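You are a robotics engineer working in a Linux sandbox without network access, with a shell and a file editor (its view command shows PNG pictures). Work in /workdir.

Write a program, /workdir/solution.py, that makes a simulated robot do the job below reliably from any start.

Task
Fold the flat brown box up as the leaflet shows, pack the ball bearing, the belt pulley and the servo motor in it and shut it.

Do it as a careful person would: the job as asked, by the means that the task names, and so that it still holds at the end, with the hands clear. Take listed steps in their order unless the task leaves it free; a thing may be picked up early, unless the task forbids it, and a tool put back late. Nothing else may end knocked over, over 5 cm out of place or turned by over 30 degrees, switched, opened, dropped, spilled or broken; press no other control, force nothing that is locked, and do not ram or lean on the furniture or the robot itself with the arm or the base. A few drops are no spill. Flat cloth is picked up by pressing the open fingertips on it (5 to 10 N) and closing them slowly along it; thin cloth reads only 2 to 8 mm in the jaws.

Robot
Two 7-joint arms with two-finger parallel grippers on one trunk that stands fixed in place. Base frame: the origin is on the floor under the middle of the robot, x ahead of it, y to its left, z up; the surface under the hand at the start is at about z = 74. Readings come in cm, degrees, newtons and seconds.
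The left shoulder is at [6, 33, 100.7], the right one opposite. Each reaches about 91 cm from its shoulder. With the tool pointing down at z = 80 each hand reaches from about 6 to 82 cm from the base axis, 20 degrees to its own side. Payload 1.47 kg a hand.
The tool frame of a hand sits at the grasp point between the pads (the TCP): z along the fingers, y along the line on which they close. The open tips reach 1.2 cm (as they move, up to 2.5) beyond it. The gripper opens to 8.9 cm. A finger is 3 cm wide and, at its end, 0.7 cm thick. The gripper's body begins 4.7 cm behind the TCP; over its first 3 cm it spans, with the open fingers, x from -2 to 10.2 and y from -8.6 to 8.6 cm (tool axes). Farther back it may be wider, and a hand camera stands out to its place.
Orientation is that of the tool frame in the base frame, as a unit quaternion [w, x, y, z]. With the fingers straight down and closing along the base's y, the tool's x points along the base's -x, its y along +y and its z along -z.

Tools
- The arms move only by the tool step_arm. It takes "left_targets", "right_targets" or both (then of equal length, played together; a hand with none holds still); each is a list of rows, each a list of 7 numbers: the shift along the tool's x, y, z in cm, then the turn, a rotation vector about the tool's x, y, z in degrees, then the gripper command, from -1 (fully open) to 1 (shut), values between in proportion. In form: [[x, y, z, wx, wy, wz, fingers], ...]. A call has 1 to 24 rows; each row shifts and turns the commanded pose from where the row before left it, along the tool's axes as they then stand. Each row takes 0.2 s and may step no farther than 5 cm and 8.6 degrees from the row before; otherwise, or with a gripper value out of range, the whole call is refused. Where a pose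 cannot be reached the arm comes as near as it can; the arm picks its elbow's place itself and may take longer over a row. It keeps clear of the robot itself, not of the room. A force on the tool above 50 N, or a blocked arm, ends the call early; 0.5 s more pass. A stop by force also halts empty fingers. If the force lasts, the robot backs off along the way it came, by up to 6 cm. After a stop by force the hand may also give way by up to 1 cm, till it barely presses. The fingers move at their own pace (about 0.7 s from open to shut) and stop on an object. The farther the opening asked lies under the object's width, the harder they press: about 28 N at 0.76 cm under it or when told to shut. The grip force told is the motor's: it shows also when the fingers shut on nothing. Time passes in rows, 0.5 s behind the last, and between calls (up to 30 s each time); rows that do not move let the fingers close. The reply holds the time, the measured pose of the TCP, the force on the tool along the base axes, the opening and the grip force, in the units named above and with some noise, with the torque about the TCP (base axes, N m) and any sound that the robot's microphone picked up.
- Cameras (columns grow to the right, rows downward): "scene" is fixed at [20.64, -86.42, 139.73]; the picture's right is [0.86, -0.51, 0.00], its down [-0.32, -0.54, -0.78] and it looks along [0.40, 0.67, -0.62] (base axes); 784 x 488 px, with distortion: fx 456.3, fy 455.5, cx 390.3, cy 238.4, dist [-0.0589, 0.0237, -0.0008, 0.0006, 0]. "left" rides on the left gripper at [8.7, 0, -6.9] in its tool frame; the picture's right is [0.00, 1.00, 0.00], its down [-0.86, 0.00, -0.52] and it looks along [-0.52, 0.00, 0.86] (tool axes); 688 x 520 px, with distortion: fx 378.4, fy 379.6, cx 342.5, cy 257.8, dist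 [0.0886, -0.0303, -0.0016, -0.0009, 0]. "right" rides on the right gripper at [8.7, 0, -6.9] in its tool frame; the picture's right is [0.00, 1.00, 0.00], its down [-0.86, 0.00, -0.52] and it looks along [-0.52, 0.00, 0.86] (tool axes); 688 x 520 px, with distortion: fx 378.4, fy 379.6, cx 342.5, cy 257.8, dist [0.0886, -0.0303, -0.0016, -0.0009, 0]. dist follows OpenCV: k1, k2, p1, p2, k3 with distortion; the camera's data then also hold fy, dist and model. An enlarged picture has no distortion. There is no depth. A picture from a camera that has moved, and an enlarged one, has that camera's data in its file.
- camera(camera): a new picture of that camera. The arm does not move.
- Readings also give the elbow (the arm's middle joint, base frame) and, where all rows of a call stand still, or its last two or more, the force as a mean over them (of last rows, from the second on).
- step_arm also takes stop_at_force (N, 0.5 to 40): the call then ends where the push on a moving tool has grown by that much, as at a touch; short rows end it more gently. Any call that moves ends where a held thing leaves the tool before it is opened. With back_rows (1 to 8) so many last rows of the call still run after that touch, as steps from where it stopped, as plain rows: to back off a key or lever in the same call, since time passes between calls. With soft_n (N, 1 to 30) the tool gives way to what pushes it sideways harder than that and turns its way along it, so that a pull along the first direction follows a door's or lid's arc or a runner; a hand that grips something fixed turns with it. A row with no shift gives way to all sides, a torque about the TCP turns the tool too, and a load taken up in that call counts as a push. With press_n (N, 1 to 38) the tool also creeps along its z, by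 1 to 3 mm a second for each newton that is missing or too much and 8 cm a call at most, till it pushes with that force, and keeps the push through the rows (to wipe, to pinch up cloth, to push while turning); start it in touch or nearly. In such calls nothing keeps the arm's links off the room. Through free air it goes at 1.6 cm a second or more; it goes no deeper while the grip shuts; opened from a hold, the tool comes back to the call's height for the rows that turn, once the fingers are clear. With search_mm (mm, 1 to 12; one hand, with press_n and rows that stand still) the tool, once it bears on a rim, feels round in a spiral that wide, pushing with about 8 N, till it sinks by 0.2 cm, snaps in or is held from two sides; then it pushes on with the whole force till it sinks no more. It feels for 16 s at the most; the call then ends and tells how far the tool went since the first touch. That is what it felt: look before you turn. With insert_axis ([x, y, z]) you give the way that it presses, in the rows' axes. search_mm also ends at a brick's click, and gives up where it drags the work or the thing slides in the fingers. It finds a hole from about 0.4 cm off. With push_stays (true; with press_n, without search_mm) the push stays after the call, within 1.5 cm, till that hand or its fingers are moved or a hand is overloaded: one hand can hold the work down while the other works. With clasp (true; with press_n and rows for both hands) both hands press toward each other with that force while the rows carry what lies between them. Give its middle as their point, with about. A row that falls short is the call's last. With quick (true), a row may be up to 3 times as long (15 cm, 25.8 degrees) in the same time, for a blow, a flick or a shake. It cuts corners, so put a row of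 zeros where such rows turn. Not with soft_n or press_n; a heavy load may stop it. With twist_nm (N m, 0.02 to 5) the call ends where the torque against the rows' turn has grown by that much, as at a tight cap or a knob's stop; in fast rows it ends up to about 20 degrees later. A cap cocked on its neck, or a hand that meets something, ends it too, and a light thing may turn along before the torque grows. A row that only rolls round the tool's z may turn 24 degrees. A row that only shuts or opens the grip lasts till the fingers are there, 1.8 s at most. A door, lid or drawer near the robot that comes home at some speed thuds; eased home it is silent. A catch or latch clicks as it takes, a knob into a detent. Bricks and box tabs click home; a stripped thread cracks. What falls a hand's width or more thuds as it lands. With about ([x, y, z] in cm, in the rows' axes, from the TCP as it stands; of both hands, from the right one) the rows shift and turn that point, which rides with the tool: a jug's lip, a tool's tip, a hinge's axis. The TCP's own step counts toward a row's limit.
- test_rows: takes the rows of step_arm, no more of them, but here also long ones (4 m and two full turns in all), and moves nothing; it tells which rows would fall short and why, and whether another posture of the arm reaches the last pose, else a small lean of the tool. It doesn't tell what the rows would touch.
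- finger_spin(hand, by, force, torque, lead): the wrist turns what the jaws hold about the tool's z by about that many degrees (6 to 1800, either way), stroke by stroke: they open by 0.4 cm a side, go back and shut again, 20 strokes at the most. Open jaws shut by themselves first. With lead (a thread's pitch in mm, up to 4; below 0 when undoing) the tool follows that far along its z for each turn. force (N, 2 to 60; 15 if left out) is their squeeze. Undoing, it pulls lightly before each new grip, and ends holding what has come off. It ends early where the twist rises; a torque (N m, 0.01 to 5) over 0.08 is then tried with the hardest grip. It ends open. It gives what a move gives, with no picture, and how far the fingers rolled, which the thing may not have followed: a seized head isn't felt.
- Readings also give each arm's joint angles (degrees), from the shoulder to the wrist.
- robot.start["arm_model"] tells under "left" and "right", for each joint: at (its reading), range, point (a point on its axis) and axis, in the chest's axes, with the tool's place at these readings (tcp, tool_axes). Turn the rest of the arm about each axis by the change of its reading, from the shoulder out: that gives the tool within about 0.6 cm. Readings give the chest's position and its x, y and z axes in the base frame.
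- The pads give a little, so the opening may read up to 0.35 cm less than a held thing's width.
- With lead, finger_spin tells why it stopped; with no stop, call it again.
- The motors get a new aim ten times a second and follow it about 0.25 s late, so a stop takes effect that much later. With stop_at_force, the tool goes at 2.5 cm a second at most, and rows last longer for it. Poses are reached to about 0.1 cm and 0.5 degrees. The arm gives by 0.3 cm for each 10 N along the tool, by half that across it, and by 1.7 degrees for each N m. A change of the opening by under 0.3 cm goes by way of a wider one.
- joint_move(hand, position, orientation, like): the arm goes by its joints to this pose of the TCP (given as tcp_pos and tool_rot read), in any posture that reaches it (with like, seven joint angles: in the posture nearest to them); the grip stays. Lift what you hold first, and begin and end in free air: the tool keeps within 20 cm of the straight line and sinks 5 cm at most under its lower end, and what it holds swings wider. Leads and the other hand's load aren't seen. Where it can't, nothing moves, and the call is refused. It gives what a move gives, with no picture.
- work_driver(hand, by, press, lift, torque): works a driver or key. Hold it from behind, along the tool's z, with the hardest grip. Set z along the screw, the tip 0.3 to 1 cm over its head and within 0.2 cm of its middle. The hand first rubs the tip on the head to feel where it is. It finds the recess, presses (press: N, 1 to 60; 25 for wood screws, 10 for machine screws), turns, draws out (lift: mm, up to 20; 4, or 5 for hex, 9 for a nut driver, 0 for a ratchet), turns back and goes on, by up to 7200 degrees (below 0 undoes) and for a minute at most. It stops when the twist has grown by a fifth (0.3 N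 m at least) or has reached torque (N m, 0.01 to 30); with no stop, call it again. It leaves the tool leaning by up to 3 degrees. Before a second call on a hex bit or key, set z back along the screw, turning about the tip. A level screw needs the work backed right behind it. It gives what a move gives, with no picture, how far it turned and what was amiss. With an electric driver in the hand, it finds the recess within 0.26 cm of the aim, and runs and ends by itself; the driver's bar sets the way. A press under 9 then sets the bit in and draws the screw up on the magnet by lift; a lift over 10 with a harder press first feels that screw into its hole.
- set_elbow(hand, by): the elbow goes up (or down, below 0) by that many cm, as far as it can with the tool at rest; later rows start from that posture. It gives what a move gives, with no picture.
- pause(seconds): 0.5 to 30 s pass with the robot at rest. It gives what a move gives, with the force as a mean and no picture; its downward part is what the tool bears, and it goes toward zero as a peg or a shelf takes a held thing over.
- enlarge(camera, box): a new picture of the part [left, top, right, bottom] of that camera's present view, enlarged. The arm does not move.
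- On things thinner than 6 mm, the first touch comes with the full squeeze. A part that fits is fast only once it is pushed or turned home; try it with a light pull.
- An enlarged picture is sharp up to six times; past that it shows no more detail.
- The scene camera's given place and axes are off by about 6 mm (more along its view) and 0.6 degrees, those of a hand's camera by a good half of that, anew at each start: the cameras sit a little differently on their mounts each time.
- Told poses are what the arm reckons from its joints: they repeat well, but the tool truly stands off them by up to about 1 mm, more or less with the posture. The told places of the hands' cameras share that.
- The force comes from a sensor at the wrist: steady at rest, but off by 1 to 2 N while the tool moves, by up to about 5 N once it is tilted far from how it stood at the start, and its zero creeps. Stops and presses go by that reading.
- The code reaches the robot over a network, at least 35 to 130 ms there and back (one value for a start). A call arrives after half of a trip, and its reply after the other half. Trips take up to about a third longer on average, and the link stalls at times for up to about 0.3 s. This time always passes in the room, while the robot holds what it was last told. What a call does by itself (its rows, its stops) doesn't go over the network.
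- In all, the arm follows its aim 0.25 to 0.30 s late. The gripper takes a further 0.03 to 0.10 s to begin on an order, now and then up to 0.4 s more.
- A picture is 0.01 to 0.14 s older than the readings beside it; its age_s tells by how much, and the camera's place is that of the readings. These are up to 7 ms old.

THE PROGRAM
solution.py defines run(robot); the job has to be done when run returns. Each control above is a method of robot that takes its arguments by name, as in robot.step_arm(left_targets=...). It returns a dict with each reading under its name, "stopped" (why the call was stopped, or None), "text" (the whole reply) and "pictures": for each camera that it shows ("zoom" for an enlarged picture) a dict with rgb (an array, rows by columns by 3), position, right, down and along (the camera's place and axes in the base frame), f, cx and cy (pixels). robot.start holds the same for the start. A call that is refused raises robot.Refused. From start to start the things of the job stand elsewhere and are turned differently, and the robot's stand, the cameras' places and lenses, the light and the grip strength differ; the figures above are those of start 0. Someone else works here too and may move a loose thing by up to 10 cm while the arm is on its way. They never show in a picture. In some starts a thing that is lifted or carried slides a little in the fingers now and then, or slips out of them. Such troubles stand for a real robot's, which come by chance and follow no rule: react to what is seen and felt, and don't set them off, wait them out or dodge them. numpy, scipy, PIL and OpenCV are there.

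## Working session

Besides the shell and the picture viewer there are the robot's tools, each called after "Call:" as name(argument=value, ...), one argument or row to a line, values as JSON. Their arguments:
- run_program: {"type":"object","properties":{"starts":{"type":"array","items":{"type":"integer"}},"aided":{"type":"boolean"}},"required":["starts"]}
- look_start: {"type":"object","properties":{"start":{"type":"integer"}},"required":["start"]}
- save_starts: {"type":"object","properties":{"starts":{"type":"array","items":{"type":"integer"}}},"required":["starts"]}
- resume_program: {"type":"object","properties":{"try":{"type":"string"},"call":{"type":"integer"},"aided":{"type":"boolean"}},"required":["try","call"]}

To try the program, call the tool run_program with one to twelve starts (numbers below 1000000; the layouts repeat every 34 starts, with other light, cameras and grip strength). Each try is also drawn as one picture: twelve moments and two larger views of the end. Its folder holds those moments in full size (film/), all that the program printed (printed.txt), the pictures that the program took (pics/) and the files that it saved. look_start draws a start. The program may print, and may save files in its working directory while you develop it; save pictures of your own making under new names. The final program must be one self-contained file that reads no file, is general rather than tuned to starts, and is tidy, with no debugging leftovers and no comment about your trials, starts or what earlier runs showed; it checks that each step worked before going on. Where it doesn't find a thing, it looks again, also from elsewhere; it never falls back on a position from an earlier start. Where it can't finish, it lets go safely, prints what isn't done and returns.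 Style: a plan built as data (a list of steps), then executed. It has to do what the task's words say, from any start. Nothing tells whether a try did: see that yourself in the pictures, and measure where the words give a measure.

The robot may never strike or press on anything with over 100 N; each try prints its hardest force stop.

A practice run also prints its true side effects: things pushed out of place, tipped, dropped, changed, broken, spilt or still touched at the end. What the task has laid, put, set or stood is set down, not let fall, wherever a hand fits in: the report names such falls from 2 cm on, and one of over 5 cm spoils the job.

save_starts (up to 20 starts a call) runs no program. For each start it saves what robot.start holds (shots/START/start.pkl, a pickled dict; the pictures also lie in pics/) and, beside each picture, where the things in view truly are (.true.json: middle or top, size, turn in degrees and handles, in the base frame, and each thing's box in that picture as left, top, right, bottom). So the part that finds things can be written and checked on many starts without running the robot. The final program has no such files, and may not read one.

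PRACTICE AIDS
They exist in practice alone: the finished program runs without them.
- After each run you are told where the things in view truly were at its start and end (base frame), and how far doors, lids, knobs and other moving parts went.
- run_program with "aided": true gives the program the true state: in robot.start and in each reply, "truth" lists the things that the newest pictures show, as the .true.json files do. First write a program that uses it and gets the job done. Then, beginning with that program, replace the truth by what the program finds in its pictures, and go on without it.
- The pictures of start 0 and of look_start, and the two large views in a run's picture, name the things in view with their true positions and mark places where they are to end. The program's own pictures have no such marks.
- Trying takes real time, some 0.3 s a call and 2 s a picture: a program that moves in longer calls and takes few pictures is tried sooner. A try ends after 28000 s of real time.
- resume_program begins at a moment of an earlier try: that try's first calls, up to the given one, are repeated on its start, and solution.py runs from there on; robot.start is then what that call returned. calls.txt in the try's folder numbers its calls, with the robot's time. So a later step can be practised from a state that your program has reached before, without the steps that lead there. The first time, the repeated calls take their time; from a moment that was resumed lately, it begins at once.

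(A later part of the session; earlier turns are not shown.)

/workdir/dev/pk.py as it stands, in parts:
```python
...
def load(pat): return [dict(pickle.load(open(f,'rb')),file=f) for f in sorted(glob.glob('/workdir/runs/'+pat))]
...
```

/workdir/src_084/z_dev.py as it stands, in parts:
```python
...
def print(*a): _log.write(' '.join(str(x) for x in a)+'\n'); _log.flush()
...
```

```bash
cd /workdir; cat src/d_pack.py src/e_plan.py; cat src/z_dev.py
```

```text
PACKING = {"ball bearing": (-5.6, 1.2), "belt pulley": (0.0, -1.2), "servo motor": (5.6, 1.2)}  # places in the tray
# Ways to grip each part: the heading of the pads and their middle, in the part's own axes, and the width that they meet.
GRIPS = {"ball bearing": [(direction, (0, 0), 4.7) for direction in range(0, 180, 15)],
         "belt pulley": [(direction, (0, 0), 4.4) for direction in range(0, 180, 15)],
         "servo motor": [(90, (0, -1.4), 4.0), (0, (-1.2, -0.25), 3.6)]}
READY = 7.4  # opening of the jaws on the way down to a part
TIP_CLEARANCE = 0.3


def distance_from(box, points, half_width, back, front):
    """How far points are from a rectangle that goes with the box."""
    x, y, _ = np.moveaxis(box.local(points), -1, 0)
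    return np.hypot(np.maximum(abs(x) - half_width, 0), np.maximum(np.maximum(back - y, y - front), 0))


def in_the_way(job, points):
    """Whether a part lying there would be met by the box or the hands, or be too far off to take from straight above."""
    room = distance_from(job.place, points, 15.5, -35, 24)
    for pose in on_the_way(job.box, job.place):
        room = np.minimum(room, np.minimum(distance_from(pose, points, 15.5, -35, 14.4), distance_from(pose, points, 10, 0, 20)) + 0.7)
    return (room < 4.5) | (np.linalg.norm((points - SHOULDERS["left"])[..., :2], axis=-1) > REACH)


def free_spot(job, name):
    """The nearest patch of bare table that is out of the way."""
    edge_room = cv2.distanceTransform(np.uint8(job.bare), cv2.DIST_L2, 5) * DESK.cell
    way_room = cv2.distanceTransform(np.uint8(~in_the_way(job, DESK.points)), cv2.DIST_L2, 5) * DESK.cell
    part_room = np.min([np.linalg.norm(DESK.points - part.at, axis=-1) for other, part in job.parts.items() if other != name], 0)
    room = np.minimum(np.minimum(edge_room - 3.5, 1.5 * way_room - 0.7), part_room - 7.0)
    spot, _ = DESK.peak(np.minimum(room, 2.5) - 0.04 * np.linalg.norm(DESK.points - job.parts[name].at, axis=-1) - 9 * (room <= 0))
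    if room.max() <= 0:
        raise Failed(f"there is no free spot for the {name}")
    return spot


class Grasp(namedtuple("Grasp", "yaw lean width offset")):
    """The left hand's hold on a part: `offset` leads from the part's middle to the pads, in axes that turn with the hand."""

    def aim(self, at, opening):
        slant = np.sin(np.radians(self.lean))
        tip = at + turn(UP, self.yaw) @ (self.offset + [1.2 * slant, 0, TIP_CLEARANCE + PAD * slant])
        return with_jaws(Aim(tip, down(self.yaw, self.lean, self.yaw + 180), self.width), opening)


def with_jaws(aim, opening):
    return Aim.at_tcp(aim.tcp, aim.rot, min(opening, JAW_SPAN))


def choose_grasp(job, name):
    """The grasp that is in reach with the least lean and leaves the fingers most room."""
    part, choices = job.parts[name], []
    azimuth = bearing_of(part.at - SHOULDERS["left"])
    rim = rim_points(job.box)[0][0]
    walls = rim[rim[:, 2] > TABLE + 2] * [1, 1, 0] + TABLE * UP
    for direction, point, width in GRIPS[name]:
        yaw = azimuth + (part.yaw + direction - azimuth + 90) % 180 - 90
        leaning = (Grasp(yaw, lean, width, turn(UP, part.yaw - yaw) @ [*point, 0]) for lean in range(0, 41, 5))
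        grasp = next((grasp for grasp in leaning if in_reach("left", grasp.aim(part.at, 0))), None)
        if grasp:
            fingers, knuckles = (grasp.aim(part.at, 0).tip + np.outer([-span, span], heading(yaw + 90)) for span in (READY / 2 + 0.6, 6.5))
            room = min(cdist(fingers, [other.at for other in job.parts.values() if other is not part]).min() - 2.5,
                       cdist([*fingers, *knuckles], walls).min(initial=np.inf))
            barred = any(abs(yaw - other) < 50 for other in job.barred)
            choices.append((3 * max(barred, 3.0 - room) + grasp.lean / 10 + abs(yaw - azimuth) / 120, grasp))
    if not choices:
        raise Failed(f"the {name} is out of reach")
    return min(choices, key=lambda choice: choice[0])[1]


def move_part(job, name, spot, yaw=None, height=3.5):
    """Picks a part up, carries it over at a height and sets it down gently."""
    arms, part, grasp = job.arms, job.parts[name], choose_grasp(job, name)
    job.barred.append(grasp.yaw)  # stays barred if the hand meets something on its way
    arms.travel("left", grasp.aim(part.at, READY))
    job.barred.clear()
    arms.move({"left": [grasp.aim(part.at, 0)] * 5})
    if abs(arms.width("left") - grasp.width) > 0.8:
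        raise Failed(f"the {name} isn't between the jaws")
    job.carried = name
    goal = (grasp if yaw is None else grasp._replace(yaw=yaw)).aim(spot, 0)
    arms.travel("left", goal.raised(2.0), height, carrying=True)
    if arms.width("left") < grasp.width - 1.0:
        raise Failed(f"the {name} slipped out")
    set_down(job, goal.raised(-0.8))
    job.parts[name] = Part(np.array([*spot[:2], TABLE]), part.yaw, seen=False)


def set_down(job, lowest):
    """Lowers the held part till it bears on something, and lets go."""
    arms = job.arms
    arms.move({"left": lowest}, step=0.2, stop_at_force=3, carrying=True)
    rest = with_jaws(arms.here("left"), arms.width("left") + 1.5)
    arms.move({"left": [rest] * 3 + [rest.raised(9)]}, step=2.0, free=True)
    job.carried = None


def strays(job):
    return [name for name, part in job.parts.items() if in_the_way(job, part.at)]


def make_room(job):
    rest(job, "right")
    for name in strays(job):
        find_part(job, name)
        move_part(job, name, free_spot(job, name))


def packed(job, name):
    x, y, _ = job.box.local(job.parts[name].at)
    return job.parts[name].seen and name not in job.dropped and abs(x) < 6.8 and -5.6 < y < 4.6


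def tray_spot(job, name):
    """The part's own place in the tray, or the nearest one that leaves room for the fingers."""
    spots = np.array([(x, y, CARD) for x in np.linspace(-5.6, 5.6, 15) for y in np.linspace(-2.4, 2.4, 5)])
    others = job.box.local([part.at for other, part in job.parts.items() if other != name])
    room = np.linalg.norm((spots[:, None] - others) * [1, 0.6, 0], axis=-1).min(1)
    return job.box.world(spots[np.argmax(np.minimum(room, 5.4) - 0.02 * np.linalg.norm(spots[:, :2] - PACKING[name], axis=1))])


def pack(job, name):
    rest(job, "right")
    find_part(job, name)
    if packed(job, name):
        return
    job.dropped.discard(name)
    if choose_grasp(job, name).lean > 0:
        move_part(job, name, free_spot(job, name))
        find_part(job, name)
    move_part(job, name, tray_spot(job, name), job.box.yaw, 7.5)


class Job:
    """What the program knows of the work."""

    def __init__(self, robot):
        self.arms = Arms(robot)
        self.cameras = {hand: Camera() for hand in HANDS}
        self.box = self.place = self.bare = self.carried = None
        self.parts, self.dropped, self.barred, self.latched = {}, set(), [], False

    @property
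    def headroom(self):
        return 18 if self.box is None or self.box.folds["back wall"] > 8 else 13 if self.box.folds["front wall"] > 8 else 10


def overhead(point, height, yaw=0.0, lean=20):
    """The hand, jaws open, with its camera looking down at a point of the table from a height; with less lean, at a slant."""
    rot = down(yaw, lean, yaw + 180)
    along = rot @ CAMERA_AXIS
    return Aim.at_tcp(np.array([*point[:2], TABLE]) + along * height / along[2] - rot @ CAMERA_PLACE, rot, JAW_SPAN)


def photograph(job, hand):
    return View(job.arms.robot.camera(camera=hand)["pictures"][hand], job.cameras[hand])


def hover(job, hand, aim):
    """Takes an empty hand to a pose well above the work, its arm in a fresh posture."""
    arms, here = job.arms, job.arms.here(hand)
    if np.linalg.norm(here.tip - aim.tip) > 0.5 or not np.allclose(here.rot, aim.rot, atol=0.02):
        lifted = here.raised(max(0.0, TABLE + job.headroom + 5 - here.tip[2]))
        if lifted.tip[2] > here.tip[2] or here.opening != aim.opening:
            arms.move({hand: [lifted, with_jaws(lifted, aim.opening)]}, free=True)
        arms.swing_to(hand, aim)


def look(job, hand, *viewpoint, **options):
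    hover(job, hand, overhead(*viewpoint, **options))
    return photograph(job, hand)


def rest(job, hand):
    hover(job, hand, Aim([44, 26 if hand == "left" else -46, TABLE + 24], down(), JAW_SPAN))


LOOKOUTS = [("right", (52, -28)), ("left", (52, 22)), ("left", (62, 2)), ("left", (42, 4)), ("left", (64, 26)), ("right", (62, -40))]
TRUSTED = 0.7  # share of the box's outline that has to agree with the pictures


def work_place(bare):
    """Where to fold: in easy reach, well on the table, and with room for a hand and its camera before whatever stands behind."""
    x, y = DESK.points[:, 0, 0], DESK.points[0, :, 1]
    edge = np.median(x[bare[:, bare.sum(0) > 40].argmax(0)])
    behind = np.median(x[::-1][bare[::-1, abs(y + 21) < 9].argmax(0)])
    return Box(np.clip(max(edge + 7.5, min(51.0, behind - 24)), 46.0, 54.5), -17.0, 0.0)


def survey(job):
    """Looks over the table, from more places until the blank and all parts have shown, and chooses the work place."""
    views = []
    job.arms.move({hand: with_jaws(job.arms.here(hand), JAW_SPAN) for hand in HANDS})
    for hand, point in LOOKOUTS:
        job.arms.swing_to(hand, overhead(point, 48))
        views.append(photograph(job, hand))
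        if len(views) >= 3:
            box, share = find_box(views, Box(*point, 0.0), {}, 180)
            job.parts = find_parts(views, (58, 6), 36)
            if share > TRUSTED and len(job.parts) == len(LOOKS):
                job.box, job.bare = box, bare_table(views)
                job.place = work_place(job.bare)
                return


def inspect(job, expected):
    """Looks at the box from above and from behind, and from further places while the pictures leave doubt."""
    rest(job, "left")
    views = [look(job, "right", job.box.world([-4, 0, 0]), 30, lean=0)] if "lid" in expected else []
    for count, (x, y, height) in enumerate(((-7, -3, 46), (-7, -21, 46), (0, -10, 52), (-12, 6, 52))):
        views.append(look(job, "right", np.clip(job.box.origin[:2] + [x, y], (40, -50), (58, 6)), height))
        if count:
            box, share = find_box(views, job.box, expected, 44)
            if share > TRUSTED:
                job.box = box
                job.parts.update(find_parts(views, box.origin, 18))
                return
    raise Failed("the box can't be made out")


def find_part(job, name):
    """Looks at a part from straight above. If it isn't where it was, looks for it from higher up."""
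    for point in [point for hand, point in LOOKOUTS if hand == "left"]:
        for _ in range(3):
            at = job.parts[name].at
            job.arms.travel("left", overhead(at, 22, bearing_of(at - SHOULDERS["left"])), job.headroom)
            seen = find_parts([photograph(job, "left")], at, 16)
            job.parts.update(seen)
            if name not in seen:
                break
            if np.linalg.norm(seen[name].at - at) < 4:
                return
        job.parts.update(find_parts([look(job, "left", point, 48)], point, 36))
    raise Failed(f"the {name} isn't to be seen")


def calibrate(job):
    """Learns how the right camera sits on its hand, from views of the box with the hand turned three ways."""
    rest(job, "left")
    point = np.clip(job.box.world([0, -7, 0])[:2], (46, -32), (53, -12))
    views = [look(job, "right", point, 44, yaw) for yaw in (-70, 0, 80)]
    job.box, share = adjust(views, find_box(views, job.box, {}, 10)[0], calibrate=True)
    job.cameras["right"].calibrated = share > TRUSTED


def back_off(job):
    """Sets down or lets go what the hands hold, and lifts them clear."""
    arms = job.arms
    arms.told = {hand: arms.pose(hand) for hand in HANDS}
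    if job.carried and arms.width("left") > 1.5:
        here = arms.here("left")
        with suppress(Failed, arms.robot.Refused):
            set_down(job, here.raised(TABLE - here.tip[2]))
    elif job.carried:
        job.dropped.add(job.carried)
    job.carried = None
    for hand in sorted(HANDS, key=lambda hand: abs(arms.force(hand)[2])):
        aim = arms.here(hand)
        if arms.opening[hand] < arms.width(hand) - 0.15:
            aim = with_jaws(aim, arms.width(hand) + 2.0)
        with suppress(Failed, arms.robot.Refused):
            arms.move({hand: [aim] * 3 + [aim.raised(max(0.0, TABLE + 14 - aim.tip[2]))]}, step=1.0, free=True)
    with suppress(Failed, arms.robot.Refused):
        arms.move({hand: arms.here(hand).shifted(-10 * outward(hand, arms.here(hand)) + 6 * UP) for hand in HANDS}, free=True)


def nothing(job):
    pass


def lid_place(job):
    return Box(*job.place.world([0, 11, 0])[:2], 0.0)


def locked(job):
    return job.latched and job.box.folds["front wall"] > 82


def shut(job):
    return job.box.folds["back wall"] > 82 and abs(job.box.folds["back wall"] + job.box.folds["lid"] - 180) < 7


# `expected` holds the angles at which panels should come to rest, and is None where the step does its own looking.
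Step = namedtuple("Step", "what act done expected settle", defaults=[{}, nothing])


def folding(what, act, names, settle=nothing):
    return Step(what, act, lambda job: all(stands(job.box, name) for name in names), {name: FOLDED[name][0] for name in names}, settle)


PLAN = [
    Step("find the blank and the parts", survey, lambda job: job.box is not None, None),
    Step("calibrate the camera", calibrate, lambda job: job.cameras["right"].calibrated, None),
    Step("move the parts out of the way", make_room, lambda job: not strays(job)),
    Step("draw the blank within reach", drag_blank, lambda job: roles_for_side(job.box, -1) is not None),
    folding("fold up the near side", partial(fold_side, side=-1), ["near side"]),
    Step("slide the blank to the work place", lambda job: carry_box(job, -1, job.place), lambda job: stands_at(job.box, job.place)),
    folding("fold up the far side", partial(fold_side, side=1), ["far side"]),
    folding("turn the ears in", fold_ears, [f"{side} {end} ear" for side in SIDES.values() for end in ENDS.values()]),
    Step("lift the front", lift_front, lambda job: stands(job.box, "front wall"), {"front wall": 43, "wall top": 18, "inner wall": 6}),
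    Step("roll the front wall over the ears and lock it", roll_front, locked,
         {"front wall": 90, "wall top": 80, "inner wall": 100, "near side": 89, "far side": 89}),
    Step("slide the tray to the left", lambda job: carry_box(job, 1, lid_place(job)), lambda job: stands_at(job.box, lid_place(job))),
    folding("raise the back wall and fold the lid's wings and flap", crease_lid, ["back wall", *LID_PANELS], level_tray),
    *(Step(f"pack the {name}", partial(pack, name=name), partial(packed, name=name)) for name in PACKING),
    Step("shut the lid", shut_lid, shut, {"back wall": 90, "lid": 90, "flap": 90}),
]
TRIES = 4


def carry_out(job, step):
    """Does a step, looks at what came of it, and tries again if need be. Returns whether it is done."""
    for _ in range(TRIES):
        if step.done(job):
            return True
        try:
            step.act(job)
        except (Failed, job.arms.robot.Refused) as trouble:
            print(f"Trouble in '{step.what}': {trouble}")
            back_off(job)
        step.settle(job)
        if step.expected is not None:
            inspect(job, step.expected)
    return step.done(job)


def run(robot):
    job, steps = Job(robot), list(PLAN)
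    try:
        while steps and carry_out(job, steps[0]):
            steps.pop(0)
    except (Failed, robot.Refused) as trouble:
        print(f"Giving up: {trouble}")
        back_off(job)
    print("Not done: " + "; ".join(step.what for step in steps) if steps else "The box is folded, packed and shut.")

np.set_printoptions(precision=2,suppress=True,linewidth=200)
_log=open('log.txt','w'); T={}; JOB=None; N=[0]; VERB=[2]
def print(*a): _log.write(' '.join(str(x) for x in a)+'\n'); _log.flush()
def note(r):
    t=r.get('truth')
    if t:
        if isinstance(t,dict): t=t.get('things',[])
        for x in t: T[x['name'].replace('flat brown box ','')]=x
SH={'left side':'Sf','right side':'Sn','left front ear':'Eff','right front ear':'Efn','left back ear':'Ebf','right back ear':'Ebn','front wall':'FW','wall top':'WT','inner wall':'IW','back wall':'BW','lid':'LID','left lid wing':'Wf','right lid wing':'Wn','lid flap':'FL'}
_prev={}
def angles(all=False):
    o=[]
    for k,s in SH.items():
        if k in T and 'now' in T[k]:
            v=round(T[k]['now'])
            if (all and v) or abs(v-_prev.get(k,0))>=1: o.append(f'{s}={v}')
            _prev[k]=v
    return ' '.join(o)
def f1(v): return '['+' '.join(f'{x:.1f}' for x in v)+']'
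def f2(v): return '['+' '.join(f'{x:.2f}' for x in v)+']'
def trace(arms,control,a):
    r=arms.reply; note(r); N[0]+=1
    if not VERB[0] and not ('out of reach' in r['text']): return
    box=JOB.box or Box(0,0,0); s=f"{N[0]:3d} {'jm' if control=='joint_move' else 'press' if 'press_n' in a else 'touch' if 'stop_at_force' in a else 'mv' if control=='step_arm' else control}"
    for h in HANDS:
        if h+'_targets' in a or a.get('hand')==h or (VERB[0]>1 and np.linalg.norm(arms.force(h))>3 and np.linalg.norm(arms.force(h)-_prev.get(h,0))>2.5):
            tcp,rot=arms.pose(h); w=arms.width(h)
            s+=f" {h[0].upper()}{f2(box.local(tcp+finger_length(w)*rot[:,2]))}"
            F=arms.force(h)@box.rot; _prev[h]=arms.force(h)
            if np.linalg.norm(F)>1.6: s+=f"F{f1(F)}"
            q=np.array(r[h+'_joint angles'])
            if control=='joint_move' or (np.abs(q[[0,2,4,6]])>163).any() or q[1]>108 or q[1]<-106 or q[3]>170 or q[3]<12 or q[5]<-85: s+=' q'+str(np.int32(np.round(q)).tolist()).replace(' ','')
            if w>0.05: s+=f" w{w:.2f}"+(f"/{r[h+'_finger_force']:.0f}N" if r[h+'_finger_force']>1 else '')
    if 'flat brown box' in T:
        b=T['flat brown box']; d=box.local(b['centre']); dy=(b['yaw']-box.yaw)%360-180
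        k=f"{f1(d)}{dy:.0f}/{b['tilt']}"
        if k!=_prev.get('box'): s+=' box'+k
        _prev['box']=k
    s+=' '+angles()
    for n in GRIPS:
        if n in T:
            c=np.array(T[n]['centre'])
            if n in _prev and np.linalg.norm(c-_prev[n])>0.35: s+=f" {n.split()[1]}{f1(c)}/{T[n]['tilt']}"
            if n not in _prev or np.linalg.norm(c-_prev[n])>0.35: _prev[n]=c
    if r['stopped'] and 'as much' not in r['stopped']: s+=' STOP '+r['stopped'].split(';')[0][:110]
    for l in r['text'].split('\n'):
        if 'reach' in l or 'sound' in l.lower() or 'click' in l.lower() or 'heard' in l.lower(): s+=' !'+l[:160]
    print(s)
    if r['stopped'] and 'limit' in r['stopped']: print(r['text'])
import pickle
NAMES={'left side':'far side','right side':'near side','left front ear':'far front ear','right front ear':'near front ear','left back ear':'far back ear','right back ear':'near back ear','front wall':'front wall','wall top':'wall top','inner wall':'inner wall','back wall':'back wall','lid':'lid','left lid wing':'far wing','right lid wing':'near wing','lid flap':'flap'}
def true_box():
    b=T['flat brown box']; return Box(b['centre'][0],b['centre'][1],(b['yaw']%360)-180,{n:T[k]['now'] for k,n in NAMES.items() if k in T})
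def true_parts():
    return {n:Part(np.array([*T[n]['centre'][:2],TABLE]),T[n]['yaw']) for n in GRIPS if n in T}
K=[0]
_call=Arms.call
def _traced(self,control,**a):
    r=_call(self,control,**a); trace(self,control,a); return r
Arms.call=_traced
def photograph(job,hand):
    r=job.arms.robot.camera(camera=hand); note(r); K[0]+=1; N[0]+=1
    p=dict(r['pictures'][hand]); p['truth']={k:dict(v) for k,v in T.items()}; p['hand']=hand; p['step']=STEP[0]
    p['mount']=job.cameras[hand].mount.copy()
    t=r.get('truth') or []; p['fresh']=[x['name'] for x in (t.get('things',[]) if isinstance(t,dict) else t)]
    pickle.dump(p,open(f'{K[0]:02d}_{STEP[0]}_{hand}.pkl','wb'))
    return View(r['pictures'][hand],job.cameras[hand])
def cmpbox(b):
    if not T: return f'{f1(b.origin[:2])} {b.yaw:.1f} '+' '.join(f'{SH[k]}={b.folds[n]:.0f}' for k,n in NAMES.items() if abs(b.folds[n])>3)
    t=true_box(); d=t.local(b.origin)
    return f'd[{d[0]:5.2f} {d[1]:5.2f}] {(b.yaw-t.yaw+180)%360-180:5.2f} '+' '.join(f'{SH[k]}={b.folds[n]:.0f}/{t.folds[n]:.0f}' for k,n in NAMES.items() if abs(b.folds[n]-t.folds[n])>(12 if 'ear' in n.split() else 2 if n=='lid' else 6))
_adjust=adjust
def adjust(views,box,calibrate=False):
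    b,share=_adjust(views,box,calibrate); calibrate and print('see',len(views),f'{share:.2f}',cmpbox(b),f2(views[0].mount) if calibrate else ''); return b,share
_find_box=find_box
def find_box(views,*a):
    b,share=_find_box(views,*a); print('see',len(views),f'{share:.2f}',cmpbox(b)); return b,share
_find_parts=find_parts
def find_parts(*a):
    P=_find_parts(*a)
    if P: print('parts',' '.join(n.split()[1]+(f1(p.at[:2]-T[n]['centre'][:2]) if n in T else f1(p.at[:2])) for n,p in P.items()))
    return P
_carry_out=carry_out
def carry_out(job,step):
    i=ALL.index(step); STEP[0]=f's{i}'; print('==',i,step.what,job.arms.reply['time'])
    ok=_carry_out(job,step)
    if i==0 and ok: print('place',f1(job.place.origin),'box',f1(job.box.origin),round(job.box.yaw))
    return ok
STEP=['sv']; ALL=list(PLAN); _run=run; _Job=Job
def dev(robot,first=0,last=99,place=None,tries=4,mount=(0,)*6):
    global JOB,Job,TRIES
    note(robot.start); job=JOB=_Job(robot); Job=lambda robot: job; TRIES=tries
    if first>0:
        job.box=true_box().folded({k:v for st in ALL[:first] for k,v in (st.expected or {}).items()}).folded({n:T[k]['now'] for k,n in NAMES.items() if k in T}); job.parts=true_parts(); job.place=Box(*place,0.0); job.bare=np.ones(DESK.points.shape[:2],bool)
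        for h,m in zip(('right',),(mount,)): job.cameras[h].mount[:]=m; job.cameras[h].calibrated=True
    PLAN[:]=ALL[first:last+1]; _run(robot)
    if T: print('END',angles(True),{n:f1(true_box().local(T[n]['centre'])) for n in GRIPS if n in T})

def snap(job,cam,name,box=None):
    from PIL import Image
    r=job.arms.robot.enlarge(camera=cam,box=box) if box else job.arms.robot.camera(camera=cam)
    note(r); Image.fromarray(r['pictures']['zoom' if box else cam]['rgb']).save(name+'.png')
```

```bash
cd /workdir; python - <<'E'
import glob,pickle,json,numpy as np
rows=[]
for d in sorted(glob.glob('shots/*'),key=lambda s:int(s.split('/')[1])):
    try: s=pickle.load(open(d+'/start.pkl','rb'))
    except Exception as e: continue
    tj=glob.glob(d+'/**/*scene*.true.json',recursive=True)
    t=json.load(open(tj[0])) if tj else None
    if isinstance(t,dict): t=t.get('things',t)
    b=[x for x in t if x['name']=='flat brown box'] if t else []
    rows.append((d,s.get('chest position'),b[0]['centre'] if b else None))
print(len(rows))
for r in rows[:60:3]: print(r)
z=[r[2][2] for r in rows if r[2]]; print(min(z),max(z))
E
python -m black --version; python -m pyflakes --version; python -m pylint --version; awk 'length>120{print FILENAME":"FNR": "length}' src/[a-y]*.py | wc -l
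```

```text
34
('shots/0', [0.01, -0.0, 100.7], [58.8, -23.9, 74.1])
('shots/3', [0.02, -0.02, 100.72], [48.8, 6.3, 74.1])
('shots/6', [-0.01, 0.01, 100.7], [62.6, -17.9, 74.1])
('shots/9', [0.01, -0.0, 100.7], [61.6, -28.5, 74.1])
('shots/12', [0.01, -0.01, 100.7], [61.0, -13.4, 74.1])
('shots/15', [-0.0, 0.02, 100.71], [55.0, -31.3, 74.1])
('shots/18', [0.02, 0.01, 100.7], [52.5, -12.3, 74.1])
('shots/21', [-0.01, -0.0, 100.71], [65.5, -15.4, 74.1])
('shots/24', [0.01, 0.03, 100.69], [59.2, -23.4, 74.1])
('shots/27', [-0.0, 0.01, 100.69], [51.0, -12.5, 74.1])
('shots/30', [-0.01, 0.02, 100.71], [59.0, -8.6, 74.1])
('shots/33', [-0.01, -0.01, 100.7], [51.9, -5.7, 74.1])
74.1 74.2
54
python3.13: No module named black
python3.13: No module named pyflakes
python3.13: No module named pylint
```

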